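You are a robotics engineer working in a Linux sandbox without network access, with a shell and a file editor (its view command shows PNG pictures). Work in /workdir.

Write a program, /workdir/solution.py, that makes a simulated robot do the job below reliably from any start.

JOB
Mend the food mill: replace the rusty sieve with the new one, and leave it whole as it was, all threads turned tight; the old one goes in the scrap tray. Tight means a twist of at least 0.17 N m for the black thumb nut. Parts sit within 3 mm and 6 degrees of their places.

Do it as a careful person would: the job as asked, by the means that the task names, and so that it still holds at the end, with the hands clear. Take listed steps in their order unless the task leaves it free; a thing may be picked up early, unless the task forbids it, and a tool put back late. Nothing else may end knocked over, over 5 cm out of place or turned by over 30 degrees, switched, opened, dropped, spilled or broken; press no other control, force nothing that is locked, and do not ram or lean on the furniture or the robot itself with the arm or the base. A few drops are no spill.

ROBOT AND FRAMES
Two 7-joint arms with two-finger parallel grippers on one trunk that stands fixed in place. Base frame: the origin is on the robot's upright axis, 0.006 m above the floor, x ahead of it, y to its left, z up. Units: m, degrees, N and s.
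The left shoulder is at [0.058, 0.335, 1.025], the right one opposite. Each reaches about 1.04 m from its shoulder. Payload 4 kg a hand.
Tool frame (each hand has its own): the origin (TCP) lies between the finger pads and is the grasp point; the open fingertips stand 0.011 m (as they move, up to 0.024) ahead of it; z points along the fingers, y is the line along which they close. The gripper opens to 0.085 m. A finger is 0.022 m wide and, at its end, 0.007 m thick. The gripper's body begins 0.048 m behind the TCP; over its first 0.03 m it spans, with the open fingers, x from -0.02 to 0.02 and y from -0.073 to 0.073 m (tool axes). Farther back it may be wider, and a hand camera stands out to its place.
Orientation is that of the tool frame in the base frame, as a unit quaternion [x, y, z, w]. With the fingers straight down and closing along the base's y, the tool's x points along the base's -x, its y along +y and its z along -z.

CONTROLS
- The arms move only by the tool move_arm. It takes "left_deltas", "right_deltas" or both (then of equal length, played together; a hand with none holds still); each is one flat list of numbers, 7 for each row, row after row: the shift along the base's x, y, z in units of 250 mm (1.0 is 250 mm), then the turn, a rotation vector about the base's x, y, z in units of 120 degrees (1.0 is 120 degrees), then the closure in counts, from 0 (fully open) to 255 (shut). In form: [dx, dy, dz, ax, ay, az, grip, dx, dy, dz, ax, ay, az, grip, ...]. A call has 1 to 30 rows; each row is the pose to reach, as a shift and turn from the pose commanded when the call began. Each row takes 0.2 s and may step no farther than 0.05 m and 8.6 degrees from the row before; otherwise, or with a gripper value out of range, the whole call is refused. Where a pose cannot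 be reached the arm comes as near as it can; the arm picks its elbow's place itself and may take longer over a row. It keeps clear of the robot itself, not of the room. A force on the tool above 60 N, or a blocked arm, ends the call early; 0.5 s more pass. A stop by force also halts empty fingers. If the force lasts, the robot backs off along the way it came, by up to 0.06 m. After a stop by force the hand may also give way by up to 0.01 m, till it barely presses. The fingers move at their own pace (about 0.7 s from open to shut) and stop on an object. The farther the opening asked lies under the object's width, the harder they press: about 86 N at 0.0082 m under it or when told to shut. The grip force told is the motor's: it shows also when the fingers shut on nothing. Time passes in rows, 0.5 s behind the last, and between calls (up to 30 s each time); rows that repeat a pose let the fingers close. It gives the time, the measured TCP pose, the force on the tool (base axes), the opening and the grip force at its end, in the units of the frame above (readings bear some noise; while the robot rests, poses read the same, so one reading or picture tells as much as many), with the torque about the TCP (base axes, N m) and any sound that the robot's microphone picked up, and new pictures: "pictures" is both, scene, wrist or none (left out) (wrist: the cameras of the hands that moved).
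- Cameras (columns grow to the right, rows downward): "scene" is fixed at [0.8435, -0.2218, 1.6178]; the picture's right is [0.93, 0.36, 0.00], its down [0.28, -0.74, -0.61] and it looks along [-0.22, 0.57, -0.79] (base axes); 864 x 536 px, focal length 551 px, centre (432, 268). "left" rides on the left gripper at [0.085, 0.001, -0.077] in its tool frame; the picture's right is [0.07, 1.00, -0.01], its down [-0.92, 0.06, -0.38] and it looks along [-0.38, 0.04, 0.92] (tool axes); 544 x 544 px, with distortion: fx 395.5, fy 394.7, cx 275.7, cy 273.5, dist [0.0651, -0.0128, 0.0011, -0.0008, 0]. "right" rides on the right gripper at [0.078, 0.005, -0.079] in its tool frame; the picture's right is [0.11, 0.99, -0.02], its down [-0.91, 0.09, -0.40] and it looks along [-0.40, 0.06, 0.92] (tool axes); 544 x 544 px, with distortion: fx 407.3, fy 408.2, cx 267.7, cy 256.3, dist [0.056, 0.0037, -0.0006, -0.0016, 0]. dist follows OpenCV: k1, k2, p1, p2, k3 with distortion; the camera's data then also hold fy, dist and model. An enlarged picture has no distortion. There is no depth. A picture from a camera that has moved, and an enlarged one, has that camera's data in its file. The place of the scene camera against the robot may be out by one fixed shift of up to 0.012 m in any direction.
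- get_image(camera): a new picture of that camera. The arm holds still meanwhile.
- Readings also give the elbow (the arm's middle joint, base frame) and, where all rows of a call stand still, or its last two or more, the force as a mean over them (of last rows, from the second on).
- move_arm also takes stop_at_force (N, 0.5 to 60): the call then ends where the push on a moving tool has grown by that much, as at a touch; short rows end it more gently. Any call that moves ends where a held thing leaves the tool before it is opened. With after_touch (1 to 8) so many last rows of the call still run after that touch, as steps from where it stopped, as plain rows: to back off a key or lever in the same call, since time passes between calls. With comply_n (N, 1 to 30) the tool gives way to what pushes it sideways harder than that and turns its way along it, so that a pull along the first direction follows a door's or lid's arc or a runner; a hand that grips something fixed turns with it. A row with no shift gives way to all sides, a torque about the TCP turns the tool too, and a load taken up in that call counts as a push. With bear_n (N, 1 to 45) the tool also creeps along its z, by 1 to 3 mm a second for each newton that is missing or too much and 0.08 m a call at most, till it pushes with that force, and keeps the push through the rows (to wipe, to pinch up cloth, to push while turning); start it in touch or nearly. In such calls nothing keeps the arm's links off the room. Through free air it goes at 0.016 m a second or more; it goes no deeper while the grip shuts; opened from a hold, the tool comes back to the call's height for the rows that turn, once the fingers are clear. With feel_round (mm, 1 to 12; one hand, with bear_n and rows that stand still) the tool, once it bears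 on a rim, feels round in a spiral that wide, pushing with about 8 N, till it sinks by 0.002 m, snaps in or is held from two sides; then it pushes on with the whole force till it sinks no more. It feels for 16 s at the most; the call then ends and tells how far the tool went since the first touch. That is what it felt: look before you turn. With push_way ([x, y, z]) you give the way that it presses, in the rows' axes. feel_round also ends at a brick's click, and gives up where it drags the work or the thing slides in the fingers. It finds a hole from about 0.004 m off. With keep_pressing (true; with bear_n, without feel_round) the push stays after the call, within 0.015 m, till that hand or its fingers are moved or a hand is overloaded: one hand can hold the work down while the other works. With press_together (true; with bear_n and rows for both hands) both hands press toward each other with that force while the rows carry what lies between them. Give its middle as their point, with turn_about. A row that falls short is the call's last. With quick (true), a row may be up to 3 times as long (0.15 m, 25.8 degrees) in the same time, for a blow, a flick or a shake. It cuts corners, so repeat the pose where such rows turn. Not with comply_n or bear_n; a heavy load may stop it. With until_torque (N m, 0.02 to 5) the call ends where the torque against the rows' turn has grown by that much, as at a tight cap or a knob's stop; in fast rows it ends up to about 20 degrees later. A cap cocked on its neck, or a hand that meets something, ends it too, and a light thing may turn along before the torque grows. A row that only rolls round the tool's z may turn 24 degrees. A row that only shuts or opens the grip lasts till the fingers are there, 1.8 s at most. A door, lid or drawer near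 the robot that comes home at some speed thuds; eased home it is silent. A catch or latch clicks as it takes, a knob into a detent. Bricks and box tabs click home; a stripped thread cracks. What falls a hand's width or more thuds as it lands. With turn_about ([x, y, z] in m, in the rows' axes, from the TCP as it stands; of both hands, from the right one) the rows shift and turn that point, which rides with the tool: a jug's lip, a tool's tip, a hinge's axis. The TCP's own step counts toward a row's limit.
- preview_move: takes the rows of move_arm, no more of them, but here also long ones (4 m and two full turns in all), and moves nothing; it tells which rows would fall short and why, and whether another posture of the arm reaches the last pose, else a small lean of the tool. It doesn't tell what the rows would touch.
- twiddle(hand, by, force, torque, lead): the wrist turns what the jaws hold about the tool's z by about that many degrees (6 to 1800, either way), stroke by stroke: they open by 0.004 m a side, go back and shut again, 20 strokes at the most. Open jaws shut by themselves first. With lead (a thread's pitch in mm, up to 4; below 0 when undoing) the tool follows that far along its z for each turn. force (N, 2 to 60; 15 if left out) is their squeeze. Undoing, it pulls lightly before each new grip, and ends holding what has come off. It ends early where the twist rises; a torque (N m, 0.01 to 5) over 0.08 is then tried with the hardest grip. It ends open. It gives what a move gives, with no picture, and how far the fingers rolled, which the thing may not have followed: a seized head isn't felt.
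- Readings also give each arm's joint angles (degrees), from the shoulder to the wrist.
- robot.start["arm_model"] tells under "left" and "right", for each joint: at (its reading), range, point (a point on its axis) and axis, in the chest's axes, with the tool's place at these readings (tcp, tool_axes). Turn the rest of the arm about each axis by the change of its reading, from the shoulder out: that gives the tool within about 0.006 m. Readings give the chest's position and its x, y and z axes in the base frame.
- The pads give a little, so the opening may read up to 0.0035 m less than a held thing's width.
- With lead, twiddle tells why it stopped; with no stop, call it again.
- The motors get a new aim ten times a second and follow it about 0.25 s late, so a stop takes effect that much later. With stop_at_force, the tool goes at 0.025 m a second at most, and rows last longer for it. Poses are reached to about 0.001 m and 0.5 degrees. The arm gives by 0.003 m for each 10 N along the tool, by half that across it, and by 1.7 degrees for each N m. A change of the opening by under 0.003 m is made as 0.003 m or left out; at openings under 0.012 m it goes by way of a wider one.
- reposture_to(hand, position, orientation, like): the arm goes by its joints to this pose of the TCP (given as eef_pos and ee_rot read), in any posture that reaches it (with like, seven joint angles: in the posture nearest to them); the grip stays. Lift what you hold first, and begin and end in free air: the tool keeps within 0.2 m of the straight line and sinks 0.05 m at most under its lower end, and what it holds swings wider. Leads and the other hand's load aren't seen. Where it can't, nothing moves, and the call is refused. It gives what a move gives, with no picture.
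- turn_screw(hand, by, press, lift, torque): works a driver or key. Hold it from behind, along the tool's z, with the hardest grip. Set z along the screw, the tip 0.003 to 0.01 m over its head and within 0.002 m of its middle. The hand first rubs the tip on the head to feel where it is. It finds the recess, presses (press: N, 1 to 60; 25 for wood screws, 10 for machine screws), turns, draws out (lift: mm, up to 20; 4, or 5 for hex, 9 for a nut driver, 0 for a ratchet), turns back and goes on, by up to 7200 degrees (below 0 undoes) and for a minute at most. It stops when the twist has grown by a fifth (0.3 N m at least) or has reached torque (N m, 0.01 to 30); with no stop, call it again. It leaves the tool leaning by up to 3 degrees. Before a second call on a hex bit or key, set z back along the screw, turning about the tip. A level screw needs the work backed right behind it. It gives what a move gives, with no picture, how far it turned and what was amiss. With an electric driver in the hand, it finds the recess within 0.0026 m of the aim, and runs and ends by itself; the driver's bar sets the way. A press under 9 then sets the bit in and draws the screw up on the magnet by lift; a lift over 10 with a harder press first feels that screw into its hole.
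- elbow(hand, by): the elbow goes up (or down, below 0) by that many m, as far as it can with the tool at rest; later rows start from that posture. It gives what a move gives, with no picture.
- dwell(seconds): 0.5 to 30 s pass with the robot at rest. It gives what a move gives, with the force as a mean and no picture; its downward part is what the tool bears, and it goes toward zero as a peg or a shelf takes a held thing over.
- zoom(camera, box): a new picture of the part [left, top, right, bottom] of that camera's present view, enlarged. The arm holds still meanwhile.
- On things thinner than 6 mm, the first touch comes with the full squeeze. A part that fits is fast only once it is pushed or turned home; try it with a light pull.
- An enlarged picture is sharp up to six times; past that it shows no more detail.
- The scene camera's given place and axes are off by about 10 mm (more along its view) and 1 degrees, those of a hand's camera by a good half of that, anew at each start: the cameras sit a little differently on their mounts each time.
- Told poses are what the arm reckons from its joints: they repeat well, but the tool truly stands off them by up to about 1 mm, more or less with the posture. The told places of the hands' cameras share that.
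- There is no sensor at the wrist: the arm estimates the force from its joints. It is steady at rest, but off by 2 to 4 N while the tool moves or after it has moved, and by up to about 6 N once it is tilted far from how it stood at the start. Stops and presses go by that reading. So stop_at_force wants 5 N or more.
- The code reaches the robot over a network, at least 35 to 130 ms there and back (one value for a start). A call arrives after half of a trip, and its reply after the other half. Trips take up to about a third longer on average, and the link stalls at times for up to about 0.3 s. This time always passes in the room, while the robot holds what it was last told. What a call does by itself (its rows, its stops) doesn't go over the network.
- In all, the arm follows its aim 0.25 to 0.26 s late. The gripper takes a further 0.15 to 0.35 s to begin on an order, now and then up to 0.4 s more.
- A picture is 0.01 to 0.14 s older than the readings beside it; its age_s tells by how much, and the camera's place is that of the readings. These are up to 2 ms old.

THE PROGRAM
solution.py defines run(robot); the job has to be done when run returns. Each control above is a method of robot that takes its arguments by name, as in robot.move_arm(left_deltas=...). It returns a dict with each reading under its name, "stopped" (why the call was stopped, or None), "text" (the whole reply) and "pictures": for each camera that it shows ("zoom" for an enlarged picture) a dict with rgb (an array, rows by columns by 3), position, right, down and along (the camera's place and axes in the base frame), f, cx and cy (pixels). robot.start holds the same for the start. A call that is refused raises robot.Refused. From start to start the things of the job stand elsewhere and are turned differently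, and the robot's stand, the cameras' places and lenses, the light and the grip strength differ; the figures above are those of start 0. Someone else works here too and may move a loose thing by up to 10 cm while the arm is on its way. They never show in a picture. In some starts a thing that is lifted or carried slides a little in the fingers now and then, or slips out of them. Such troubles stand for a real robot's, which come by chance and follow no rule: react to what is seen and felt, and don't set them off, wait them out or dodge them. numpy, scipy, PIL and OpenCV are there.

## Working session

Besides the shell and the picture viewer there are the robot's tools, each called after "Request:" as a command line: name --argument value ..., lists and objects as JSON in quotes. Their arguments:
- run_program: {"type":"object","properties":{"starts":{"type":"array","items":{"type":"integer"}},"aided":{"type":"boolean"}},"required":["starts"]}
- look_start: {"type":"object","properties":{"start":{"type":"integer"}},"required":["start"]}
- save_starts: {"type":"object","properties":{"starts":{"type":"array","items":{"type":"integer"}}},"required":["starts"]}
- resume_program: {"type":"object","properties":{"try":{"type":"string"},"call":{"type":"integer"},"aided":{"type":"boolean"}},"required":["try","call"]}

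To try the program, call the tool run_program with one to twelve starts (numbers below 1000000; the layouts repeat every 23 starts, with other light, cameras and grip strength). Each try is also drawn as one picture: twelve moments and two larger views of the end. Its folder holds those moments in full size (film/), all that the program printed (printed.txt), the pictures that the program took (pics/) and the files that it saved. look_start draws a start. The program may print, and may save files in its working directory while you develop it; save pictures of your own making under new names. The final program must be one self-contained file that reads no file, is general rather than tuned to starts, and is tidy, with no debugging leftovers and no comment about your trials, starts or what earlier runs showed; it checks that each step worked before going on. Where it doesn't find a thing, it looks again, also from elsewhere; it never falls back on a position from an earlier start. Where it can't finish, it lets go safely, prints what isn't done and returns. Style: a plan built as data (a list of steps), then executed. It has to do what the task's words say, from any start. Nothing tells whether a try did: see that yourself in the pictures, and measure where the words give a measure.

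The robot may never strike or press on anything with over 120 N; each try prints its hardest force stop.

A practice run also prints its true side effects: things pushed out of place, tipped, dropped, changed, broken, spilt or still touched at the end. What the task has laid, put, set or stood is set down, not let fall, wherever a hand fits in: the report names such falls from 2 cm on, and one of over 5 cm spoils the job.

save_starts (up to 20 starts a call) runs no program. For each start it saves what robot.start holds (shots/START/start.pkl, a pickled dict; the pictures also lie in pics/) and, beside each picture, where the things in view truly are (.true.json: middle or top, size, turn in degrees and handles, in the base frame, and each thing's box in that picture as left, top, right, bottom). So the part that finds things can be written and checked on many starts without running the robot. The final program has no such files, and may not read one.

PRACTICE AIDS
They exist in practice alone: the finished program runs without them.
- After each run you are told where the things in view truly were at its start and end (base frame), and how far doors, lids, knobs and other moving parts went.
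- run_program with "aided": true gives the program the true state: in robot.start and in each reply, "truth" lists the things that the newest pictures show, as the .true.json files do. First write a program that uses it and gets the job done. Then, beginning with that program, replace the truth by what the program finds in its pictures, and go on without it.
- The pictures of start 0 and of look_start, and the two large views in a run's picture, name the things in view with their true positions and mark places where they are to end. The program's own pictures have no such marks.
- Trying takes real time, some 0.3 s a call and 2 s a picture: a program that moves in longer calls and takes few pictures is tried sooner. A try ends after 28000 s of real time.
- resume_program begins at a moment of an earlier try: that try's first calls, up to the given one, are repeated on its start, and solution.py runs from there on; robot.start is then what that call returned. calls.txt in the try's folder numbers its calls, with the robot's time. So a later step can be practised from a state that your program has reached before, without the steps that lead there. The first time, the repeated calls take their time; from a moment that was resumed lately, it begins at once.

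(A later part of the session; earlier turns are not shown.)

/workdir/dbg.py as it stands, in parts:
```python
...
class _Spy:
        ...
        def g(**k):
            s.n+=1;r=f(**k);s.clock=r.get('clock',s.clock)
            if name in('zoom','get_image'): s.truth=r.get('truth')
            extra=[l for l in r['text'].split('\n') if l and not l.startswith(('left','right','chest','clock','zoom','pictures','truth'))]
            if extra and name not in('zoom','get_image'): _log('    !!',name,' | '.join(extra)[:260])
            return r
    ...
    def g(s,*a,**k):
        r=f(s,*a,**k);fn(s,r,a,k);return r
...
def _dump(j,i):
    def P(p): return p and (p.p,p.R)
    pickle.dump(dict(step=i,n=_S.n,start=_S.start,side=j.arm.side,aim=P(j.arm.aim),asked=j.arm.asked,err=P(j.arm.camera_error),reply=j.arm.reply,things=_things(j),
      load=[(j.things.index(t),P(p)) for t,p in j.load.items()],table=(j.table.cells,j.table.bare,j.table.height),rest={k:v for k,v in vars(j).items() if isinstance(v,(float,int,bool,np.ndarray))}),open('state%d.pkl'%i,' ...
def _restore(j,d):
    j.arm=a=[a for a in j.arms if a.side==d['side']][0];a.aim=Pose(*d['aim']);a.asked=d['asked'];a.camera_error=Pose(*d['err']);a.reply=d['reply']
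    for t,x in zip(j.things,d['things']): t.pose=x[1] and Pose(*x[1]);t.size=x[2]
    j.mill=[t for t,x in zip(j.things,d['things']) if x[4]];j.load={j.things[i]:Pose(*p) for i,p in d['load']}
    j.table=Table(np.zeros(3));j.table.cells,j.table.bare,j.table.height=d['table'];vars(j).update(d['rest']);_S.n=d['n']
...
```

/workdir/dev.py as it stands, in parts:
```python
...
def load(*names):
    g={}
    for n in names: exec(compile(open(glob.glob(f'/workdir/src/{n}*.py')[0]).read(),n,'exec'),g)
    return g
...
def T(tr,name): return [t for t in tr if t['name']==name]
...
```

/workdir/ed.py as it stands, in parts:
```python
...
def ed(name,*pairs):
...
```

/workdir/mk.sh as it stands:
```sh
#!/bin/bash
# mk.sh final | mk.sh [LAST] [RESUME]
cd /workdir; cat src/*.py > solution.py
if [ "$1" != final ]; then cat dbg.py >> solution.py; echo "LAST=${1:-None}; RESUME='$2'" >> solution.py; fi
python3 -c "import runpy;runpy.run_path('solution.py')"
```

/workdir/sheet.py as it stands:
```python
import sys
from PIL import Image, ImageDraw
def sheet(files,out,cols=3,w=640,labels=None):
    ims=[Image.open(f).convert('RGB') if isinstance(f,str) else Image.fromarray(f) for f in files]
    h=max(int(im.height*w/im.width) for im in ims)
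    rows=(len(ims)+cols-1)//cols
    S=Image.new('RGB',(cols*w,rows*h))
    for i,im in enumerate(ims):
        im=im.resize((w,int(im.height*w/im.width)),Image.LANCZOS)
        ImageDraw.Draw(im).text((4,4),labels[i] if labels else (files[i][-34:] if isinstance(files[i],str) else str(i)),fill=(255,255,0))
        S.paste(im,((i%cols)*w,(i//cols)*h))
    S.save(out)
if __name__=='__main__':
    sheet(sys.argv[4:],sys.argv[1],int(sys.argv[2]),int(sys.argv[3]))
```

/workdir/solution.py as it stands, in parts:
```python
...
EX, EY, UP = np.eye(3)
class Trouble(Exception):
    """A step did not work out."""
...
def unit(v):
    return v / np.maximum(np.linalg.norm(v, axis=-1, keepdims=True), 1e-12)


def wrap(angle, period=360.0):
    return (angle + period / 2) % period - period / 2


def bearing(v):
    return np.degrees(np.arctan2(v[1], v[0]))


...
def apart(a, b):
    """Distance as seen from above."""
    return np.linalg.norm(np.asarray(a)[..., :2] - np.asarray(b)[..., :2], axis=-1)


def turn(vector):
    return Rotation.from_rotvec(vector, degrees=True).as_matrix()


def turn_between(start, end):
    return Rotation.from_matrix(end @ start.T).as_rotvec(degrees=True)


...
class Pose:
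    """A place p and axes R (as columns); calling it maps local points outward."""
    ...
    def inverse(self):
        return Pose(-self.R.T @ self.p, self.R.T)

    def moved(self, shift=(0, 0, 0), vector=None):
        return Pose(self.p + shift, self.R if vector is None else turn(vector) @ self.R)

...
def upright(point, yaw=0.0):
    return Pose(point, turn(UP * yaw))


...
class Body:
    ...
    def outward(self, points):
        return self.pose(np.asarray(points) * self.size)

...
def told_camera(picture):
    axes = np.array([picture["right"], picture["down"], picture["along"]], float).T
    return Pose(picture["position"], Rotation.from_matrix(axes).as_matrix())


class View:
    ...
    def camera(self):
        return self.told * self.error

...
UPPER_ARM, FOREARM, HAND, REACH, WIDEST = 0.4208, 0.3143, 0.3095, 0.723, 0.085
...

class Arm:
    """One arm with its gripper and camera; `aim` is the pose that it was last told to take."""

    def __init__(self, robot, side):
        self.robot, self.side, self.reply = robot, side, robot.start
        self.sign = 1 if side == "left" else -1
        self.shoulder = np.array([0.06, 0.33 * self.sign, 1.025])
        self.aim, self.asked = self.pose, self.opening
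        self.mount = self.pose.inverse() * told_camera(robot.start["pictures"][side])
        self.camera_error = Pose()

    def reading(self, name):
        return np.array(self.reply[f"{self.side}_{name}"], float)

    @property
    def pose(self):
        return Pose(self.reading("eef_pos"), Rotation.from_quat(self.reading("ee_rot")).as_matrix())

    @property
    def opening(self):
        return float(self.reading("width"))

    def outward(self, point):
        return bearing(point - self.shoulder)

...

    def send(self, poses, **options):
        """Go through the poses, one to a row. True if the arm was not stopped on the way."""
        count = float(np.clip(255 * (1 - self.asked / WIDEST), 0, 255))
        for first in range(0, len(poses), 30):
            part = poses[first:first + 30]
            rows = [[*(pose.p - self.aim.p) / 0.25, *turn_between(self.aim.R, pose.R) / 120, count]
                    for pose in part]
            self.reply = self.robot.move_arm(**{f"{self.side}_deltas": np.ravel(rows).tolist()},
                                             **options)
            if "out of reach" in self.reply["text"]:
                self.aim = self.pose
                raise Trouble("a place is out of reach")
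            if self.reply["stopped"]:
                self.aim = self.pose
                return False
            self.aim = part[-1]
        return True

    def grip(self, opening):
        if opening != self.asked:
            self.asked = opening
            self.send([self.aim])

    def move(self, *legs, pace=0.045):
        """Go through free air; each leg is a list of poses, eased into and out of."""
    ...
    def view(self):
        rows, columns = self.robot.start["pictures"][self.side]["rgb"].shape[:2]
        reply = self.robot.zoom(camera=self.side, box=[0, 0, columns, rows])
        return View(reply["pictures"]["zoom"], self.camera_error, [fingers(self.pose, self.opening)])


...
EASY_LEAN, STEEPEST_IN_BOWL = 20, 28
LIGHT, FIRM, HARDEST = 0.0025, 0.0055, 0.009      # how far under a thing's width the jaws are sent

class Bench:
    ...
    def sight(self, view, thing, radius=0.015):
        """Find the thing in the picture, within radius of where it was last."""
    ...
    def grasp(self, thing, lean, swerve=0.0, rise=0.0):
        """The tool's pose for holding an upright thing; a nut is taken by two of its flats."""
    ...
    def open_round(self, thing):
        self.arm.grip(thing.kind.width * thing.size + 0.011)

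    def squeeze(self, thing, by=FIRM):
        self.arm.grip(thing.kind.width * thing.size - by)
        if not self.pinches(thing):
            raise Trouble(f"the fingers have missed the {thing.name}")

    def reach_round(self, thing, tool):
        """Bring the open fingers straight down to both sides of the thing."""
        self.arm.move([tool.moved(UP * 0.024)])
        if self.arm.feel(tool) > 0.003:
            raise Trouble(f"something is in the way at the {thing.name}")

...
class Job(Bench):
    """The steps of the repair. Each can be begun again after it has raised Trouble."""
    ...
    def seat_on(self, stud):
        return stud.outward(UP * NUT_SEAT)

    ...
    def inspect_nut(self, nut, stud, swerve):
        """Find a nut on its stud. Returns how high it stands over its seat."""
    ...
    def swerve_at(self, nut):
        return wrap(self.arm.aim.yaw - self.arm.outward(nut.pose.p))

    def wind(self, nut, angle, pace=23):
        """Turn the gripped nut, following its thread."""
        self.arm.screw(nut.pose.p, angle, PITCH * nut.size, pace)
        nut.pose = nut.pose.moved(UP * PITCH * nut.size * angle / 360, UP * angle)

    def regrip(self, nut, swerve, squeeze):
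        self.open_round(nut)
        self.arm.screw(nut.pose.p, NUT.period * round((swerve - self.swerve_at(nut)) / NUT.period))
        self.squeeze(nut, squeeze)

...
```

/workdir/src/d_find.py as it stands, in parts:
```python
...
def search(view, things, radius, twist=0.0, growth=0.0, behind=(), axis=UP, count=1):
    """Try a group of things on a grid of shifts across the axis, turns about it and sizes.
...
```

```bash
cd /workdir && cat dev.py rv.py ed.py; grep -n "^41[0-9]\|^42[0-9]" runs/022_start1/log.txt | cut -c1-200 | head -40
```

```text
import glob,pickle,sys,json
import numpy as np,cv2
from sheet import sheet
def load(*names):
    g={}
    for n in names: exec(compile(open(glob.glob(f'/workdir/src/{n}*.py')[0]).read(),n,'exec'),g)
    return g
def P(f): return pickle.load(open(f,'rb'))
def draw(view,bodies,behind=(),k=2,col=(0,255,0),crop=None):
    im=cv2.resize(view.rgb,None,fx=k,fy=k,interpolation=cv2.INTER_CUBIC)
    im=(255*(im/255.)**0.7).astype(np.uint8);allp=[]
    for b in bodies:
        pts,_=b.edges(view.camera.p,[*bodies,*behind,*view.hand])
        for u in view.project(b.outward(pts)):
            u=np.clip((u+0.5)*k-0.5,-5000,5000);allp.append(u)
            cv2.circle(im,(int(round(u[0])),int(round(u[1]))),1,col,-1)
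    if crop is not None and allp:
        a=np.array(allp);c=(a.min(0)+a.max(0))/2;h=int((a.max(0)-a.min(0)).max()/2+crop);h=min(h,min(im.shape[:2])//2)
        c=np.clip(c,h,np.array(im.shape[1::-1])-h).astype(int);im=im[c[1]-h:c[1]+h,c[0]-h:c[0]+h]
    return np.ascontiguousarray(im)
def T(tr,name): return [t for t in tr if t['name']==name]
def HV(g,f,err=None):
    pic=P(f);return g['View'](pic,err or g['Pose'](),[g['fingers'](g['Pose'](*pic['tool'][:2]),pic['tool'][2])])
def mm(v): return (np.array(v)*1000).round(1).tolist()
def ALL(): return load(*[f.split('/')[-1][:2] for f in sorted(glob.glob('/workdir/src/*.py'))])
def RV(g,run,n,err=None):
    d=P(glob.glob(f'/workdir/runs/{run}/v{n:03d}.pkl')[0]);Pose=g['Pose'];R=d['told'][1]
    pic=dict(rgb=cv2.imdecode(d['png'],1),f=d['f'],cx=d['centre'][0]+.5,cy=d['centre'][1]+.5,position=d['told'][0],right=R[:,0],down=R[:,1],along=R[:,2])
    v=g['View'](pic,err or Pose(*d['error']),[g['fingers'](Pose(*d['tool'][:2]),d['tool'][2])]);v.tool=Pose(*d['tool'][:2]);v.opening=d['tool'][2];v.truth=d['truth'];v.bare=d['bare']
    K={'bowl':'BOWL','crank':'CRANK','bridge':'BRIDGE','stud':'STUD','thumb nut':'NUT','rusty sieve':'RUSTY_SIEVE','new sieve':'SIEVE','scrap tray':'TRAY'}
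    v.things=[g['Thing'](n,g[K[n]],p and Pose(*p),s) for n,p,s,_,_ in d['things']];v.load=[t for t,x in zip(v.things,d['things']) if x[3]]
    return v
def views_of(run): return [int(f[-7:-4]) for f in sorted(glob.glob(f'/workdir/runs/{run}/v???.pkl'))]
from dev import *
G=ALL();ims=[];lab=[]
cols,w=int(sys.argv[1]),int(sys.argv[2]);raw=False
for a in sys.argv[3:]:
    if a=='raw': raw=True;continue
    if 'start' in a: run=a;continue
    for n in (views_of(run) if a=='all' else [int(a)]):
        v=RV(G,run,n);ims.append(draw(v,[] if raw else [t for t in v.things if t.pose]));lab.append(f'{run} {n}')
sheet(ims,'v/a.jpg',cols,w,lab)
import glob
def ed(name,*pairs):
    f=glob.glob(f'/workdir/src/{name}*.py')[0] if not name.endswith('.py') else name;s=open(f).read()
    for a,b in zip(pairs[::2],pairs[1::2]):
        if isinstance(a,tuple):
            i=s.index(a[0]);j=s.index(a[1],i+1) if a[1] else len(s);s=s[:i]+b+s[j:]
        else:
            assert s.count(a)==1,(s.count(a),a);s=s.replace(a,b)
    open(f,'w').write(s)
660:410 812   view
661:410 812   seen bowl (578.8 601.1 712.8) yaw -70.1 tilt 0.0 size 0.969 share 0.76
662:410 812   seen bridge (579.1 600.9 712.8) yaw -70.2 tilt 0.0 size 0.969 share 0.76 err(0.1 0.9 0.1) true yaw -70.0 tilt 0
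663:411 815     screw 3 p(483.9 566.9 824.2) e(0.8 0.3 0.0) r0.4 F[-4, -3, 8] Tz-0.05 w24.5 g32 j[10, 59, 73, 98, -59, 72, -29]
664:412 815   view
665:412 815   seen bowl (579.5 601.6 712.8) yaw -70.2 tilt 0.0 size 0.969 share 0.78
666:412 815   seen bridge (579.7 601.3 712.8) yaw -70.3 tilt 0.0 size 0.969 share 0.86 err(-0.3 0.3 0.1) true yaw -71.0 tilt 0
667:413 817     screw 3 p(483.5 566.8 824.2) e(0.7 -0.1 0.1) r0.4 F[-3, -2, 6] Tz-0.09 w24.5 g31 j[9, 57, 70, 98, -57, 69, -12]
668:414 817   view
669:414 817   seen bowl (579.3 601.8 712.8) yaw -70.2 tilt 0.0 size 0.969 share 0.86
670:414 817   seen bridge (579.6 601.5 712.8) yaw -70.3 tilt 0.0 size 0.969 share 0.86 err(-0.4 0.5 0.1) true yaw -71.0 tilt 0
671:415 820     screw 3 p(483.1 566.8 824.1) e(0.5 -0.5 0.0) r0.3 F[-1, -3, 5] Tz-0.06 w24.5 g31 j[8, 55, 66, 98, -54, 66, 4]
672:416 820   view
673:416 820   seen bowl (579.4 601.3 712.8) yaw -70.3 tilt 0.0 size 0.969 share 0.86
674:416 820   seen bridge (579.7 600.9 712.8) yaw -70.6 tilt 0.0 size 0.969 share 0.88 err(-0.3 -0.1 0.1) true yaw -71.0 tilt 0
675:417 822     screw 3 p(483.2 567.7 824.1) e(0.7 0.0 0.1) r0.3 F[-1, -2, 6] Tz-0.04 w24.5 g31 j[7, 53, 63, 98, -52, 64, 20]
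676:418 822   view
677:418 822   seen bowl (579.7 602.3 712.8) yaw -70.5 tilt 0.0 size 0.969 share 0.77
678:418 822   seen bridge (580.1 601.7 712.8) yaw -70.8 tilt 0.0 size 0.969 share 0.98 err(0.1 0.7 0.1) true yaw -71.0 tilt 0
679:419 825     screw 3 p(483.0 568.1 824.1) e(0.7 -0.1 0.2) r0.5 F[-1, -1, 8] Tz0.04 w24.5 g31 j[5, 51, 60, 98, -49, 62, 36]
680:420 825   view
681:420 825   seen bowl (579.6 602.5 712.8) yaw -70.4 tilt 0.0 size 0.969 share 0.78
682:420 825   seen bridge (579.9 601.9 712.8) yaw -70.8 tilt 0.0 size 0.969 share 0.88 err(-0.1 0.9 0.1) true yaw -71.0 tilt 0
683:421 828     screw 3 p(484.6 570.8 823.9) e(2.5 2.0 0.0) r0.5 F[0, -1, 7] Tz0.09 w24.5 g31 j[3, 49, 55, 97, -46, 59, 51]
684:422 828   view
685:422 828   seen bowl (586.6 585.2 712.8) yaw -82.5 tilt 0.0 size 0.969 share 0.86
686:422 828   seen bridge (586.8 584.4 712.8) yaw -82.6 tilt 0.0 size 0.969 share 0.82 err(-0.2 0.4 0.1) true yaw -82.0 tilt 0
687:422 828   gained 0.18
688:423 830     grip 1 p(482.9 568.8 820.9) e(0.8 0.0 -3.0) r0.4 F[-1, 0, 0] Tz-0.04 w35.7 g0 j[3, 49, 55, 98, -46, 59, 52]
689:423 830   twist 0.13 z 0.0
690:424 832     move 2 p(483.0 568.8 822.9) e(0.9 0.0 -3.0) r0.4 F[0, 0, 0] Tz0.02 w35.7 g0 j[3, 49, 55, 98, -46, 59, 52]
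691:425 834     screw 7 p(491.6 572.8 823.0) e(0.3 0.0 -2.9) r0.1 F[0, 0, -1] Tz-0.09 w35.7 g0 j[11, 66, 82, 96, -66, 80, -79]
692:426 836     grip 1 p(491.7 572.9 823.7) e(0.4 0.1 -2.2) r0.2 F[0, 2, 1] Tz-0.01 w24.8 g32 j[11, 66, 82, 96, -66, 80, -79]
693:426 836 TROUBLE the thumb nut does not get tight
694:427 838     grip 1 p(491.7 572.6 822.7) e(0.4 -0.2 -3.2) r0.2 F[0, 0, 0] Tz-0.01 w35.7 g0 j[11, 66, 82, 96, -66, 80, -79]
695:428 839     move 4 p(492.0 572.8 852.4) e(0.7 0.0 -3.5) r0.3 F[1, 0, -1] Tz-0.08 w35.7 g0 j[11, 63, 84, 94, -64, 83, -81]
696:428 839 STEP 9 screw the near thumb nut tight real 1265
697:429 840     grip 1 p(491.9 572.8 852.2) e(0.6 0.0 -3.7) r0.2 F[1, 0, -1] Tz-0.07 w35.7 g0 j[11, 63, 84, 94, -64, 83, -81]
```

```bash
cd /workdir && awk '$1>=307 && $1<=411' runs/022_start1/log.txt | grep -v "seen\|view\|screw 3" | cut -c1-130
```

```text
307 635   nut height -0.54 (666.8 634.4 799.9) off stud (-0.2 0.5 -0.5) [([0.306, 0.654, 0.723], 68.0), ([0.667, 0.633, 0.809], 16
307 635 STEP 9 screw the near thumb nut tight real 867
308 640     move 14 p(305.3 654.8 769.8) e(-0.3 -0.1 -1.9) r0.3 F[-1, 0, 0] Tz-0.06 w36.0 g0 j[-21, 46, 48, 115, -52, 43, 51]
310 642     move 2 p(306.2 655.5 763.6) e(0.4 0.2 -2.1) r0.2 F[0, 0, 2] Tz-0.09 w36.0 g0 j[-21, 47, 48, 115, -53, 43, 52]
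311 644     feel 9 p(306.0 655.8 739.8) e(0.2 0.5 -1.9) r0.2 F[1, 0, 3] Tz-0.03 w36.0 g0 j[-24, 50, 44, 115, -56, 40, 54]
312 646     grip 1 p(306.0 655.7 740.0) e(0.2 0.4 -1.7) r0.1 F[1, 0, 3] Tz-0.04 w24.8 g22 j[-24, 49, 44, 115, -56, 40, 54]
312 646   held thumb nut (-0.5 0.1 21.9) [-0.005 -0.003 -1.   ]
313 650     move 20 p(488.3 554.1 851.4) e(0.2 -0.2 -2.3) r0.3 F[-1, 1, 0] Tz-0.12 w24.8 g23 j[12, 58, 77, 97, -59, 76, -77]
314 650   held thumb nut (-0.9 0.2 21.9) [-0.004 -0.003 -1.   ]
314 650   stud ('(-0.6 0.1 0.0)', 0.68)
315 653     move 4 p(478.6 560.6 839.6) e(0.4 0.6 -1.9) r0.1 F[0, 0, 2] Tz0.02 w24.8 g23 j[12, 59, 78, 99, -60, 75, -75]
316 655     feel 4 p(478.9 560.3 831.4) e(0.7 0.3 -0.1) r0.3 F[-2, 0, 3] Tz-0.07 w24.8 g22 j[12, 60, 77, 99, -61, 74, -75]
317 658     screw 11 p(481.4 558.4 830.4) e(0.8 -0.0 -0.4) r0.4 F[-3, -1, 4] Tz0.03 w24.8 g23 j[-63, 54, -61, 96, 53, 63, 83]
318 660     grip 1 p(480.8 558.5 829.4) e(0.2 0.1 -1.4) r0.5 F[0, 1, 2] Tz0.01 w36.0 g0 j[-63, 54, -61, 96, 53, 62, 83]
319 664     screw 11 p(478.7 560.5 829.4) e(0.5 0.5 -1.4) r0.3 F[0, -1, 1] Tz0.01 w36.0 g0 j[7, 51, 63, 99, -52, 64, -82]
320 665     grip 1 p(478.6 560.7 829.3) e(0.4 0.7 -1.5) r0.2 F[0, -1, 1] Tz-0.02 w24.5 g22 j[7, 51, 63, 99, -52, 64, -82]
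321 669     screw 11 p(480.9 559.3 828.6) e(0.3 0.9 -1.4) r0.3 F[-2, 0, 2] Tz-0.15 w24.5 g23 j[-65, 58, -67, 96, 58, 67, 79]
322 670     grip 1 p(481.7 558.4 828.7) e(1.1 -0.0 -1.3) r0.2 F[0, 1, 1] Tz-0.18 w35.7 g0 j[-64, 58, -67, 96, 58, 67, 79]
323 674     screw 11 p(478.5 560.8 828.2) e(0.3 0.8 -1.8) r0.2 F[1, 0, 1] Tz-0.04 w35.7 g0 j[7, 52, 63, 99, -52, 64, -82]
324 676     grip 1 p(478.7 559.9 828.8) e(0.5 -0.1 -1.2) r0.1 F[1, -1, 1] Tz-0.04 w24.5 g22 j[8, 52, 63, 99, -51, 64, -82]
325 680     screw 11 p(480.8 558.7 827.9) e(0.2 0.3 -1.4) r0.4 F[-2, 0, 2] Tz0.00 w24.5 g23 j[-65, 58, -67, 96, 58, 67, 79]
326 682     grip 1 p(480.9 558.7 827.9) e(0.3 0.3 -1.4) r0.4 F[-1, 0, 0] Tz-0.04 w35.7 g0 j[-65, 58, -67, 96, 58, 67, 79]
327 686     screw 11 p(478.4 560.2 828.1) e(0.2 0.2 -1.2) r0.4 F[-1, 0, 1] Tz-0.02 w35.7 g0 j[7, 52, 63, 99, -52, 64, -81]
328 689     grip 1 p(478.1 560.2 828.2) e(-0.1 0.2 -1.1) r0.3 F[-1, 1, 0] Tz-0.03 w24.8 g23 j[7, 51, 63, 99, -52, 64, -81]
329 693     screw 11 p(480.5 558.4 827.4) e(-0.1 -0.0 -1.1) r0.2 F[-1, -1, 2] Tz0.03 w24.8 g23 j[-65, 58, -67, 96, 58, 67, 79]
330 694     grip 1 p(480.6 558.4 827.4) e(0.0 -0.0 -1.1) r0.2 F[1, -1, 0] Tz0.04 w36.0 g0 j[-64, 58, -67, 96, 58, 67, 79]
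331 698     screw 11 p(478.3 560.0 826.6) e(0.1 0.0 -1.9) r0.4 F[0, 0, 2] Tz-0.11 w36.0 g0 j[7, 52, 63, 99, -52, 64, -82]
332 700     grip 1 p(478.7 560.3 826.9) e(0.5 0.3 -1.6) r0.4 F[0, 1, 1] Tz-0.06 w24.8 g23 j[7, 52, 63, 99, -52, 64, -82]
333 704     screw 11 p(480.9 558.6 826.1) e(0.3 0.2 -1.7) r0.4 F[0, 0, 0] Tz0.04 w24.8 g23 j[-65, 58, -67, 97, 58, 67, 79]
334 705     grip 1 p(481.0 558.7 826.1) e(0.4 0.3 -1.7) r0.3 F[0, 1, -1] Tz0.02 w36.0 g0 j[-64, 58, -67, 96, 58, 67, 79]
335 709     screw 11 p(477.7 560.6 826.5) e(-0.5 0.6 -1.3) r0.1 F[1, 1, 1] Tz-0.05 w35.7 g0 j[7, 52, 63, 99, -52, 63, -82]
336 710     grip 1 p(478.2 560.3 825.9) e(-0.0 0.3 -1.9) r0.2 F[1, 1, 0] Tz-0.06 w24.8 g22 j[7, 52, 63, 99, -52, 63, -82]
337 712     grip 1 p(478.2 560.3 825.9) e(-0.0 0.3 -1.9) r0.2 F[1, 1, 0] Tz-0.08 w24.8 g38 j[7, 52, 63, 99, -52, 63, -82]
338 713     move 2 p(478.2 560.3 825.9) e(-0.0 0.3 0.1) r0.2 F[0, 0, 4] Tz-0.08 w24.8 g38 j[7, 52, 63, 99, -52, 63, -82]
366 748   gained 0.06
367 752     grip 1 p(478.5 559.9 824.3) e(-0.1 -0.9 -0.7) r0.4 F[0, 1, 0] Tz-0.04 w35.7 g0 j[-30, 38, -2, 98, 2, 45, 125]
367 752   twist -0.01 z 1.2
368 754     move 2 p(478.9 560.3 824.4) e(0.3 -0.5 -2.6) r0.5 F[-2, 1, 1] Tz-0.02 w35.7 g0 j[-30, 38, -2, 98, 2, 44, 125]
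369 758     screw 11 p(479.3 563.8 824.8) e(1.3 -0.2 -2.2) r0.3 F[0, 0, 0] Tz-0.11 w35.7 g0 j[11, 60, 75, 99, -61, 73, -75]
370 760     grip 1 p(478.9 563.8 825.4) e(0.9 -0.2 -1.6) r0.3 F[0, 0, -1] Tz-0.09 w24.5 g39 j[11, 60, 75, 99, -61, 73, -75]
371 761     move 2 p(478.9 563.8 825.4) e(0.9 -0.2 0.4) r0.3 F[0, -1, 4] Tz-0.09 w24.5 g38 j[11, 60, 75, 99, -61, 73, -75]
392 787     screw 1 p(481.2 564.5 824.8) e(0.6 -0.4 0.3) r0.3 F[-5, -2, 8] Tz0.01 w24.5 g38 j[-7, 41, 35, 98, -29, 50, 86]
394 790     screw 1 p(481.2 564.5 824.7) e(0.6 -0.4 0.2) r0.3 F[-2, -1, 8] Tz-0.06 w24.5 g38 j[-8, 41, 33, 98, -28, 49, 90]
403 800   gained 0.07
404 803     grip 1 p(481.3 564.6 824.6) e(0.3 -1.7 0.3) r0.2 F[-1, -1, 1] Tz-0.05 w35.7 g0 j[-21, 38, 13, 98, -11, 45, 148]
404 803   twist 0.00 z 0.4
405 804     move 2 p(481.7 565.8 823.0) e(0.7 -0.5 -3.3) r0.2 F[-2, -1, 2] Tz-0.04 w35.7 g0 j[-21, 38, 13, 98, -11, 45, 149]
406 809     screw 11 p(483.6 566.5 823.8) e(0.6 -0.3 -2.5) r0.1 F[1, -2, -1] Tz-0.14 w35.7 g0 j[11, 63, 79, 98, -64, 77, -62]
407 810     grip 1 p(483.4 566.1 824.1) e(0.4 -0.7 -2.2) r0.3 F[-1, -4, 0] Tz-0.14 w24.5 g31 j[11, 63, 79, 98, -64, 77, -62]
408 811     move 2 p(483.7 566.2 824.1) e(0.7 -0.6 -0.2) r0.3 F[-1, -4, 5] Tz-0.13 w24.5 g32 j[11, 63, 79, 98, -64, 77, -62]
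```

```bash
cd /workdir && cat > t12.py <<'E'
import re,sys
for run in sys.argv[1:]:
    o='';g=''
    for l in open(f'runs/{run}/log.txt'):
        w=l.split();m=re.search(r'e\((\S+) (\S+) (\S+)\).*F\[(.*)\] Tz(\S+) w(\S+) g(\d+)',l)
        if ' STEP ' in l: o+=f'\n[{w[0]} S{w[3]}]'
        elif '!!' in l: o+=' !'
        elif m and w[2] in('move','repo') and (w[2]=='repo' or int(w[3])>3) or m and w[2]=='screw' and m[7]=='0': o+=f' {m[3]}'
        if m and w[2]=='grip' and int(m[7])>28: g+=f' {w[1]}s:{m[7]}'
    print(run,o,'\n',g)
E
python3 t12.py 022_start1 022_start5 022_start18
```

```text
022_start1 
[0 S0] -0.3 0.0 0.0 0.0 0.0
[10 S1] 1.4
[12 S2] -0.1 0.5 0.5 0.5 0.6 0.2 0.6 -0.1 -0.2 0.0 -0.3 -0.1 0.5
[66 S3] -0.9 -0.2 -0.6 0.2 0.1 0.1 -0.5 -0.3 -0.9 -0.4 -1.0 -1.0 -0.3 -0.1
[119 S4] -0.8 -0.7 -0.7 -1.4 -0.4
[132 S5] -0.4 -0.7 -0.5 -0.8 -0.1
[146 S6] -0.4 -0.3 -0.8 0.1
[157 S7] -0.9 -0.6 -1.1 0.1
[169 S8] -1.0 0.1 -0.1 -0.8 0.1 -0.6 -0.5 -0.4 0.0 -0.8 -2.0 -1.5 -1.3 -1.5 -2.5 -2.5
[307 S9] -1.9 -2.3 -1.9 -1.4 -1.8 -1.2 -1.9 -1.3 -2.2 -2.5 -2.9 -3.5
[428 S9] -2.9 -3.0 -3.6 -3.6 -3.2 -2.9 -3.6 -2.7 -3.5 -3.9 -4.5 -3.4 -3.5 -3.3 -3.3
[487 S9] -4.4 -2.8 -3.5 -3.2 -3.3 -3.7 -2.3 -4.4 -4.4 -3.5 -2.6 -3.5
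[514 S9] -3.3 -4.0 -3.8 -3.0 -3.2 -3.2 -2.9 -3.8 -4.0
[533 S9] -3.2 -3.0 -3.2 -3.7 -3.4 -2.7 -2.1 -3.0 -4.1 
  55s:31 182s:38 324s:32 354s:31 375s:30 398s:38 492s:38 500s:31 548s:32 594s:39 616s:32 712s:38 760s:39 810s:31 836s:32 848s:38 856s:31 866s:39 874s:32 882s:32
022_start5 
[0 S0] -0.2 0.0 0.0 0.0 0.0
[10 S1] 0.1 -0.5 -0.5 -0.7
[18 S2] -0.8 -0.3 -0.7 -0.5 -0.2 -0.6 -0.2 -0.1 0.4 -0.7 -0.5 -0.4
[71 S2] 0.2 0.0
[83 S2] -0.4 -0.7 -0.6 -0.2 -0.5 -0.5 -0.8 -1.1 0.3
[116 S3] -0.5 -0.1 -0.0 -0.4 -0.0 -1.0 -0.2 -0.3 -0.5 -0.1 -0.3 -0.7 0.6
[169 S4] -0.2 -0.4 -1.2 -0.4 -0.2
[182 S5] -0.5 -0.2 -0.4 -1.2 -0.1
[196 S6] -0.8 -0.9 -1.0 0.0
[207 S7] -0.4 -0.9 -1.0 -0.5
[219 S8] -0.7 -1.0 -0.7 0.1 -0.2 -0.4 -0.5 -0.4 -0.7 -0.8 -2.0 -1.5 -2.6 -2.8 -1.8 -1.8
[425 S8] -2.4 -2.4 -2.4 -2.6
[460 S8] -2.3 -2.9 -2.9 -2.4 -3.1
[484 S9] -3.0 -2.7 -2.5 -2.9 -2.5 -2.4 -2.4 -2.3 -3.0 -2.6 -3.1 -2.7 -2.4
[548 S9] -2.9 -3.8 -4.2 -4.0 -3.7
[631 S9] -4.6 -4.0 -4.2
[672 S9] -4.7 -4.9 -4.6 -4.5
[706 S9] -4.9 -4.4 -4.6 -4.6 -3.7 -5.2 
  74s:38 200s:34 226s:31 291s:38 428s:31 460s:31 483s:31 506s:32 596s:37 604s:31 655s:31 718s:38 766s:32 793s:38 801s:32 812s:32 823s:30 834s:38 849s:38 857s:31 868s:31 877s:38 973s:38 981s:32 994s:32 1003s:39 1011s:32 1022s:32 1067s:38 1111s:31 1119s:32 1130s:38 1169s:32 1180s:38 1188s:33 1213s:38 1223s:31 1232s:39 1240s:32 1248s:35 1256s:38 1264s:38 1273s:39
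022_start18 
[0 S0] 0.3 0.0 0.0 0.0 0.0
[10 S1] -0.9 -0.3
[14 S2] -0.7 -0.2 0.2 -0.4 -0.5 0.0 -0.9 -0.2 -0.3 -0.2 -1.0 -0.5 -0.2
[68 S3] -0.4 -0.5 0.1 -1.2 -0.8 -0.6 -0.9 0.1 -0.2 -0.5 -1.2 0.5 -0.0
[121 S4] -0.2 0.1 -0.7 -0.7 -0.1
[134 S5] 0.1 -0.5 -0.9 -0.0 0.2
[148 S6] -1.4 -0.7 -0.1 -0.9 -0.2 -0.2
[163 S7] -0.5 -0.4 -0.1 -0.3
[175 S8] -0.2 -1.0 -0.7 -0.6 -0.2 -0.5 -0.1 -0.7 -1.3 -2.1 -1.8 -2.0 -2.3 -3.0 -2.6
[366 S8] -2.8 -2.7 -2.3 -2.7 -2.4 -2.9 -2.6
[390 S9] 2.2 -3.0 -0.4 ! -0.9
[400 S9] ! 0.1
[407 S9] ! -0.2
[414 S9] ! -0.2
[421 S9] ! 0.0 
  191s:29 519s:32 600s:31 689s:32 722s:31
```

```bash
cd /workdir && python3 - <<'E'
from ed import ed
ed('f_',
('class Arm:','    def reading'),'''class Arm:
    """One arm with its gripper and camera.

    `aim` is the pose that it is meant to have, and `told` the one that it was last sent to.
    They differ by `strain`, which makes the hand bear on what it grips.
    """

    def __init__(self, robot, side):
        self.robot, self.side, self.reply = robot, side, robot.start
        self.sign = 1 if side == "left" else -1
        self.shoulder = np.array([0.06, 0.33 * self.sign, 1.025])
        self.aim = self.told = self.pose
        self.asked, self.strain, self.camera_error = self.opening, Pose(), Pose()
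        self.mount = self.pose.inverse() * told_camera(robot.start["pictures"][side])

''',
('    def send','    def grip'),'''    def settle(self):
        """Take the pose that the arm has come to as its aim."""
        self.aim = self.told = self.pose
        self.strain = Pose()

    def send(self, poses, **options):
        """Go through the poses, one to a row. True if the arm was not stopped on the way."""
        count = float(np.clip(255 * (1 - self.asked / WIDEST), 0, 255))
        for first in range(0, len(poses), 30):
            rows = []
            for aim in poses[first:first + 30]:
                pose = self.strain * aim
                shift, vector = (pose.p - self.told.p).round(4), turn_between(self.told.R, pose.R).round(1)
                rows += [*(shift / 0.25).tolist(), *(vector / 120).tolist(), count]
            self.reply = self.robot.move_arm(**{f"{self.side}_deltas": rows}, **options)
            self.aim, self.told = aim, self.told.moved(shift, vector)
            if "out of reach" in self.reply["text"]:
                self.settle()
                raise Trouble("a place is out of reach")
            if self.reply["stopped"]:
                self.settle()
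                return False
        return True

''',
'''            self.aim = self.pose
        except self.robot.Refused:
            self.move(tool)''','''            self.settle()
        except self.robot.Refused:
            self.move([tool])''')
ed('g_','0.0025, 0.0055, 0.009 ','0.0025, 0.0055, WIDEST')
ed('dbg.py',"a.aim=Pose(*d['aim']);","a.aim=Pose(*d['aim']);a.told=Pose(*d.get('told',d['aim']));","aim=P(j.arm.aim),","aim=P(j.arm.aim),told=P(j.arm.told),")
E
grep -n "STEP" runs/022_start5/log.txt | head -4;grep -n "STEP" runs/022_start3/log.txt | head -4
cat > exp.py <<'E'

def run(robot):
    global _S
    _S=_Spy(robot);d=pickle.load(open('/workdir/runs/'+RESUME,'rb'));now=robot.start;_S.start=d['start']
    j=_S.job=Job(_S);_restore(j,d);a=j.arm
    nut,stud=j.nuts[0],j.studs[0]
    def tr():
        t=min([t for t in _S.truth if 'nut' in t['name']],key=lambda t:apart(t['centre'],nut.pose.p));b=[t for t in _S.truth if 'bowl' in t['name']][0];return t,b
    def st():
        j.sight(a.view(),stud,0.03);t,b=tr();u=unit((j.bowl.pose.p-stud.pose.p)*(1,1,0));T=a.reading('torque')
        return '[Tz%.2f M%.2f F%.0f y%.0f t%d n%d]'%(T[2],T@np.cross(UP,u),a.reading('ft_force')[2],b['yaw'],b['tilt'],wrap(t['yaw']-b['yaw']))
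    u=unit((j.bowl.pose.p-stud.pose.p)*(1,1,0));side=wrap(bearing(u)+90-a.outward(nut.pose.p),180)
    print('height',j.inspect_nut(nut,stud,side),'side',side)
    j.reach_round(nut,j.grasp(nut,0,side))
    for dz,tilt,off,sg in ((5,3,0,-1),(5,3,0,1),(5,3,90,-1),(5,3,90,1),(5,0,0,-1),(5,0,0,1),(3,1.5,0,-1),(3,1.5,0,1),(8,5,0,-1),(8,5,0,1)):
        s=side-np.sign(side)*off
        a.view();t,b=tr();nut.pose=upright(j.seat_on(stud),t['yaw']+18)
        a.move([j.grasp(nut,0,s-sg*14)]);j.squeeze(nut,HARDEST);g=a.reading('grip_force')
        u=unit((j.bowl.pose.p-stud.pose.p)*(1,1,0));c=nut.pose.p+UP*0.01
        a.strain=Pose(c-UP*dz/1000,turn(np.cross(UP,u)*tilt))*Pose(-c);a.send([a.aim]*2)
        o=[st()];y0=j.bowl.pose.yaw
        for i in range(4):
            j.wind(nut,sg*7,pace=8);o.append(st())
            if abs(j.bowl.pose.yaw-y0)>4: break
        a.strain=Pose();a.send([a.aim]*2);o.append(st());j.open_round(nut);o.append(st())
        print(dz,tilt,off,sg,'g',g,' '.join(o))
E
./mk.sh None 022_start5/state2.pkl; cat exp.py >> solution.py
```

```text
1:0 0 STEP 0 find the mill real 0
15:10 33 STEP 1 find the new sieve and the scrap tray real 34
29:18 57 STEP 2 take off the near thumb nut real 67
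96:71 186 STEP 2 take off the near thumb nut real 241
1:0 0 STEP 0 find the mill real 0
15:10 34 STEP 1 find the new sieve and the scrap tray real 34
20:12 38 STEP 2 take off the near thumb nut real 44
37:23 61 STEP 2 take off the near thumb nut real 71
```

Request:
resume_program --try "022_start5" --call 18 --aided true

```text
start 5: the program ran to its end; ended at 277 s after 175 calls; force stops 0; side effects: the hand isn't clear of fm nut0; fm nut0 was turned back after it was tightened; picture: runs/023_start5/film.png
truly, at the start (base frame, m): food mill bowl middle [0.564, 0.65, 0.768], turned -60.0 degrees; new sieve middle [0.854, 0.436, 0.732], turned -70.0 degrees; mill paddle middle [0.591, 0.603, 0.781], turned -60.0 degrees; blue mill bridge middle [0.591, 0.603, 0.8], turned -60.0 degrees; black thumb nut middle [0.506, 0.555, 0.815], turned 169.0 degrees; black thumb nut middle [0.676, 0.652, 0.815], turned -113.0 degrees; mill crank middle [0.605, 0.579, 0.826], turned -60.0 degrees; rusty sieve middle [0.591, 0.603, 0.751], turned -60.0 degrees; scrap top [0.905, 0.285, 0.725], turned -40.0 degrees; tablecloth clip middle [0.703, -0.053, 0.743], turned 42.0 degrees
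truly, at the end (base frame, m): food mill bowl middle [0.562, 0.651, 0.768], turned -59.0 degrees; new sieve middle [0.854, 0.436, 0.732], turned -70.0 degrees; mill paddle middle [0.591, 0.606, 0.781], turned -59.0 degrees; blue mill bridge middle [0.59, 0.606, 0.8], turned -59.0 degrees; black thumb nut middle [0.507, 0.554, 0.815], turned 166.0 degrees; black thumb nut middle [0.674, 0.656, 0.815], turned -112.0 degrees; mill crank middle [0.606, 0.582, 0.826], turned -59.0 degrees; rusty sieve middle [0.591, 0.606, 0.751], turned -59.0 degrees; scrap top [0.905, 0.285, 0.725], turned -40.0 degrees; tablecloth clip middle [0.703, -0.053, 0.743], turned 42.0 degrees
y-60 t0 n-131] [Tz-0.07 M-0.67 F8 y-60 t0 n-138] [Tz-0.05 M-0.49 F8 y-60 t0 n-145] [Tz-0.22 M-0.44 F8 y-60 t0 n-153] [Tz-0.07 M-0.39 F8 y-60 t0 n-160] [Tz-0.04 M0.35 F-0 y-60 t0 n-160] [Tz-0.21 M-0.02 F-1 y-60 t0 n-160]
5 3 0 1 g 38.6 [Tz-0.07 M-0.51 F6 y-60 t0 n-160] [Tz-0.09 M-0.70 F7 y-60 t0 n-153] [Tz-0.05 M-0.34 F6 y-60 t0 n-146] [Tz-0.20 M-0.49 F8 y-60 t0 n-139] [Tz-0.32 M-0.48 F6 y-60 t0 n-132] [Tz-0.29 M0.35 F1 y-60 t0 n-132] [Tz-0.20 M-0.07 F1 y-60 t0 n-132]
5 3 90 -1 g 38.9 [Tz-0.09 M-0.23 F8 y-60 t0 n-132] [Tz-0.24 M0.21 F9 y-60 t0 n-139] [Tz-0.09 M0.28 F9 y-60 t0 n-146] [Tz-0.06 M-0.32 F10 y-60 t0 n-153] [Tz-0.12 M-0.27 F9 y-60 t0 n-160] [Tz-0.17 M0.25 F0 y-60 t1 n-160] [Tz-0.12 M-0.05 F-1 y-60 t0 n-160]
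5 3 90 1 g 38.5 [Tz-0.16 M-0.27 F7 y-60 t0 n-160] [Tz-0.09 M-0.18 F9 y-60 t0 n-153] [Tz-0.14 M-0.19 F10 y-60 t0 n-146] [Tz-0.22 M-0.11 F8 y-60 t0 n-139] [Tz-0.10 M-0.30 F5 y-60 t0 n-132] [Tz-0.20 M0.04 F-0 y-59 t0 n-133] [Tz-0.24 M-0.10 F-0 y-59 t0 n-132]
5 0 0 -1 g 38.7 [Tz-0.19 M0.53 F10 y-59 t0 n-132] [Tz-0.23 M0.51 F10 y-59 t0 n-139] [Tz-0.11 M0.05 F9 y-59 t0 n-146] [Tz-0.15 M0.28 F8 y-59 t0 n-153] [Tz-0.15 M0.40 F8 y-59 t0 n-160] [Tz-0.16 M0.30 F-1 y-59 t0 n-160] [Tz-0.17 M0.29 F-1 y-59 t0 n-160]
5 0 0 1 g 38.6 [Tz-0.17 M0.41 F8 y-59 t0 n-160] [Tz-0.18 M0.41 F8 y-59 t0 n-154] [Tz-0.11 M0.38 F9 y-59 t0 n-147] [Tz-0.19 M0.42 F9 y-59 t0 n-140] [Tz-0.19 M0.44 F10 y-59 t0 n-133] [Tz-0.15 M0.35 F1 y-60 t0 n-132] [Tz-0.14 M0.37 F1 y-60 t0 n-132]
3 1.5 0 -1 g 38.9 [Tz-0.11 M-0.33 F5 y-59 t0 n-133] [Tz-0.20 M-0.35 F6 y-59 t0 n-139] [Tz-0.01 M-0.52 F5 y-59 t0 n-147] [Tz-0.07 M0.01 F5 y-59 t0 n-154] [Tz-0.17 M-0.20 F5 y-59 t0 n-161] [Tz-0.15 M0.20 F0 y-59 t1 n-161] [Tz-0.10 M-0.24 F-0 y-60 t0 n-160]
3 1.5 0 1 g 38.8 [Tz-0.12 M-0.53 F4 y-60 t0 n-160] [Tz-0.20 M-0.23 F6 y-60 t0 n-153] [Tz-0.10 M-0.27 F6 y-60 t0 n-146] [Tz-0.07 M-0.13 F6 y-60 t0 n-139] [Tz-0.14 M0.19 F6 y-60 t0 n-132] [Tz0.03 M0.21 F1 y-59 t0 n-133] [Tz0.07 M-0.07 F1 y-59 t0 n-133]
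8 5 0 -1 g 38.7 [Tz-0.04 M-0.64 F11 y-58 t0 n-134] [Tz-0.02 M-0.60 F12 y-58 t0 n-141] [Tz-0.06 M-0.59 F12 y-58 t0 n-149] [Tz-0.11 M-0.43 F13 y-58 t0 n-156] [Tz-0.12 M-0.34 F12 y-58 t0 n-163] [Tz-0.09 M0.43 F1 y-59 t0 n-162] [Tz-0.04 M0.15 F1 y-59 t0 n-162]
8 5 0 1 g 38.7 [Tz-0.08 M-0.57 F13 y-59 t0 n-163] [Tz-0.07 M-0.44 F13 y-59 t0 n-156] [Tz-0.08 M-0.53 F14 y-59 t0 n-149] [Tz-0.19 M-0.41 F13 y-59 t0 n-141] [Tz-0.29 M-0.48 F14 y-59 t0 n-134] [Tz-0.11 M0.66 F-1 y-59 t0 n-135] [Tz-0.12 M0.34 F0 y-59 t0 n-135]
```

```bash
cd /workdir && head -c 300 runs/023_start5/printed.txt; python3 tl.py 022_start5 2,3 1500; python3 tl.py 022_start18 2,3 1000;  python3 tl.py 022_start3 2 500
cat > exp.py <<'E'

def run(robot):
    global _S
    _S=_Spy(robot);d=pickle.load(open('/workdir/runs/'+RESUME,'rb'));now=robot.start;_S.start=d['start']
    j=_S.job=Job(_S);_restore(j,d);a=j.arm
    nut,stud=j.nuts[0],j.studs[0]
    def tr():
        t=min([t for t in _S.truth if 'nut' in t['name']],key=lambda t:apart(t['centre'],nut.pose.p));b=[t for t in _S.truth if 'bowl' in t['name']][0];return t,b
    def st():
        j.sight(a.view(),stud,0.03);t,b=tr();u=unit((j.bowl.pose.p-stud.pose.p)*(1,1,0));T=a.reading('torque')
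        return '[%.0f M%.1f F%.0f y%.0f%s n%d]'%(T[2]*100,T@np.cross(UP,u),a.reading('ft_force')[2],b['yaw'],' t%d'%b['tilt'] if b['tilt'] else '',wrap(t['yaw']-b['yaw']))
    u=unit((j.bowl.pose.p-stud.pose.p)*(1,1,0));side=wrap(bearing(u)+90-a.outward(nut.pose.p),180)
    print('height',j.inspect_nut(nut,stud,108),'side',side)
    j.reach_round(nut,j.grasp(nut,0,108));j.squeeze(nut,FIRM);y0=j.bowl.pose.yaw;n=0
    while abs(j.bowl.pose.yaw-y0)<1.5 and n<60:
        if j.swerve_at(nut)<-110: j.regrip(nut,108,FIRM)
        j.wind(nut,-9);o=st();n+=1
    print(n*9,o);j.open_round(nut)
    for dz,tilt,off,sg in ((0,0,0,-1),(2,0,0,-1),(5,0,90,-1),(5,0,0,-1),(5,3,0,-1),(8,5,0,-1),(12,5,0,-1),(12,5,90,-1)):
        s=side-np.sign(side)*off
        a.view();t,b=tr();nut.pose=upright(j.seat_on(stud),t['yaw']+18)
        a.move([j.grasp(nut,0,s-sg*14)]);j.squeeze(nut,HARDEST);g=a.reading('grip_force')
        u=unit((j.bowl.pose.p-stud.pose.p)*(1,1,0));c=nut.pose.p+UP*0.01
        a.strain=Pose(c-UP*dz/1000,turn(np.cross(UP,u)*tilt))*Pose(-c);a.send([a.aim]*2)
        o=[st()];y0=j.bowl.pose.yaw
        for i in range(5):
            j.wind(nut,sg*5,pace=8);o.append(st())
            if abs(j.bowl.pose.yaw-y0)>1.5: break
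        j.open_round(nut);a.strain=Pose();o.append(st())
        print(dz,tilt,off,sg,' '.join(o))
E
./mk.sh None 022_start5/state2.pkl; cat exp.py >> solution.py
```

```text
height 0.00032915835258628956 side -86.92816588050681
5 3 0 -1 g 38.8 [Tz-0.29 M-0.31 F8 y-60 t0 n-131] [Tz-0.07 M-0.67 F8 y-60 t0 n-138] [Tz-0.05 M-0.49 F8 y-60 t0 n-145] [Tz-0.22 M-0.44 F8 y-60 t0 n-153] [Tz-0.07 M-0.39 F8 y-60 t0 n-160] [Tz-0.04 M0.35 F-0 y-60 t0 n-160] [Tz-0.21 M-0.02 F-1 y-60 t022_start5 
[18 STEP 2]<-60 z47> -5 S-8(F-3,0,3) S-1(F1,2,-2) S-15(F-1,1,0) S-16(F0,2,0) S-6(F-1,0,-1) S-14(F0,-2,1) S-7(F1,1,1) S-27(F1,1,3) S-28(F2,2,0) S-17(F-2,0,0)<-59 z54> P-24(F0,0,-1)<-58 z62> P11(F-2,0,1) !!the thumb nut has not come off
[71 STEP 2]<-58 z52> -19<-31 z52>? -15 !!the mill turns along with the thumb
[83 STEP 2]? -8 S-11(F0,0,-2) S-10(F-1,0,1) S-12(F0,2,0) S-9(F-1,0,-1)<-31 z53> P-17(F0,1,0)<-31 z61><-31 z-22>
[116 STEP 3]<-31 z47> -15 S-11(F0,1,0) S-23(F2,2,0) S-23(F-1,-1,1) S-21(F0,0,0) S-12(F2,1,1) S-15(F1,1,0) S-31(F2,2,0) S-4(F0,-1,0) S-7(F-1,1,-2) S-14(F0,1,0)<-29 z53> P-3(F1,2,1)<-29 z61><-29 z-21>
022_start18 
[14 STEP 2]<-93 z48> 3 S0(F-1,-1,0) S-5(F-1,-2,0) S-20(F-1,-1,-1) S-18(F0,-1,-1) S-10(F-1,-2,0) S-30(F-1,-1,0) S-17(F-1,0,0) S-1(F1,0,1) S-13(F-2,-1,0) S-20(F-1,0,-2)<-93 z53> P-42(F-1,-1,-1)<-93 z61><-93 z-19>
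[68 STEP 3]<-93 z47> 7<-83 z47> S4(F1,0,0) S11(F0,-1,-1) S9(F-1,-1,2) S-11(F0,-1,0) S-7(F0,0,1) S3(F0,1,1) S3(F-1,-2,0) S-5(F1,0,0) S-12(F1,0,1) S-9(F1,0,0)<-80 z53> P-17(F1,0,-1)<-80 z61><-80 z-20>
022_start3 
[12 STEP 2]<-51 z47> 5<-24 z47>? -15 !!the mill turns along with the thumb
[23 STEP 2]<-51 z47> -11<-24 z47>? -3 !!the mill turns along with the thumb
[33 STEP 2]<-51 z47> 5<-24 z47>? 9 !!the mill turns along with the thumb
[43 STEP 2]<-51 z47> 4<-24 z47>? -1 !!the mill turns along with the thumb
[53 STEP 2]<-52 z47> 10<-24 z47>? 1 !!the mill turns along with the thumb
```

Request:
resume_program --try "022_start5" --call 18 --aided true

```text
start 5: the program ran to its end; ended at 238 s after 136 calls; force stops 0; side effects: the hand isn't clear of fm nut0; picture: runs/024_start5/film.png
truly, at the start (base frame, m): food mill bowl middle [0.564, 0.65, 0.768], turned -60.0 degrees; new sieve middle [0.854, 0.436, 0.732], turned -70.0 degrees; mill paddle middle [0.591, 0.603, 0.781], turned -60.0 degrees; blue mill bridge middle [0.591, 0.603, 0.8], turned -60.0 degrees; black thumb nut middle [0.506, 0.555, 0.815], turned 169.0 degrees; black thumb nut middle [0.676, 0.652, 0.815], turned -113.0 degrees; mill crank middle [0.605, 0.579, 0.826], turned -60.0 degrees; rusty sieve middle [0.591, 0.603, 0.751], turned -60.0 degrees; scrap top [0.905, 0.285, 0.725], turned -40.0 degrees; tablecloth clip middle [0.703, -0.053, 0.743], turned 42.0 degrees
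truly, at the end (base frame, m): food mill bowl middle [0.627, 0.602, 0.768], turned -98.0 degrees; new sieve middle [0.854, 0.436, 0.732], turned -70.0 degrees; mill paddle middle [0.619, 0.549, 0.781], turned -98.0 degrees; blue mill bridge middle [0.619, 0.549, 0.8], turned -98.0 degrees; black thumb nut middle [0.522, 0.562, 0.814], turned -112.0 degrees; black thumb nut middle [0.717, 0.535, 0.815], turned -151.0 degrees; mill crank middle [0.615, 0.521, 0.826], turned -98.0 degrees; rusty sieve middle [0.619, 0.549, 0.751], turned -98.0 degrees; scrap top [0.905, 0.285, 0.725], turned -40.0 degrees; tablecloth clip middle [0.703, -0.053, 0.743], turned 42.0 degrees
height 0.000292068489394004 side -86.92816588050681
243 [4 M-0.0 F-2 y-65 n-9]
0 0 0 -1 [-31 M-0.1 F1 y-64 n-10] [0 M-0.4 F-1 y-69 n-10] [-13 M-0.1 F1 y-69 n-10]
2 0 0 -1 [-11 M0.3 F7 y-69 n-10] [-24 M0.3 F5 y-74 n-9] [-10 M0.2 F0 y-74 n-10]
5 0 90 -1 [-22 M0.1 F6 y-74 n-9] [1 M-0.2 F7 y-78 n-10] [-18 M-0.3 F1 y-78 n-10]
5 0 0 -1 [-19 M0.4 F8 y-78 n-10] [-7 M-0.4 F6 y-83 t1 n-10] [-18 M0.1 F0 y-83 n-10]
5 3 0 -1 [-8 M-0.5 F8 y-83 n-10] [6 M0.1 F7 y-87 n-11] [-10 M0.3 F1 y-87 n-11]
8 5 0 -1 [-15 M-0.2 F13 y-87 n-11] [6 M-0.1 F13 y-89 n-13] [-2 M0.2 F0 y-89 n-13]
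12 5 0 -1 [-10 M-0.4 F22 y-89 n-13] [13 M-0.4 F18 y-93 t1 n-13] [-16 M-0.0 F0 y-93 n-13]
12 5 90 -1 [-14 M-0.2 F21 y-94 n-13] [12 M-0.4 F18 y-98 n-13] [-12 M-0.2 F1 y-98 n-14]
```

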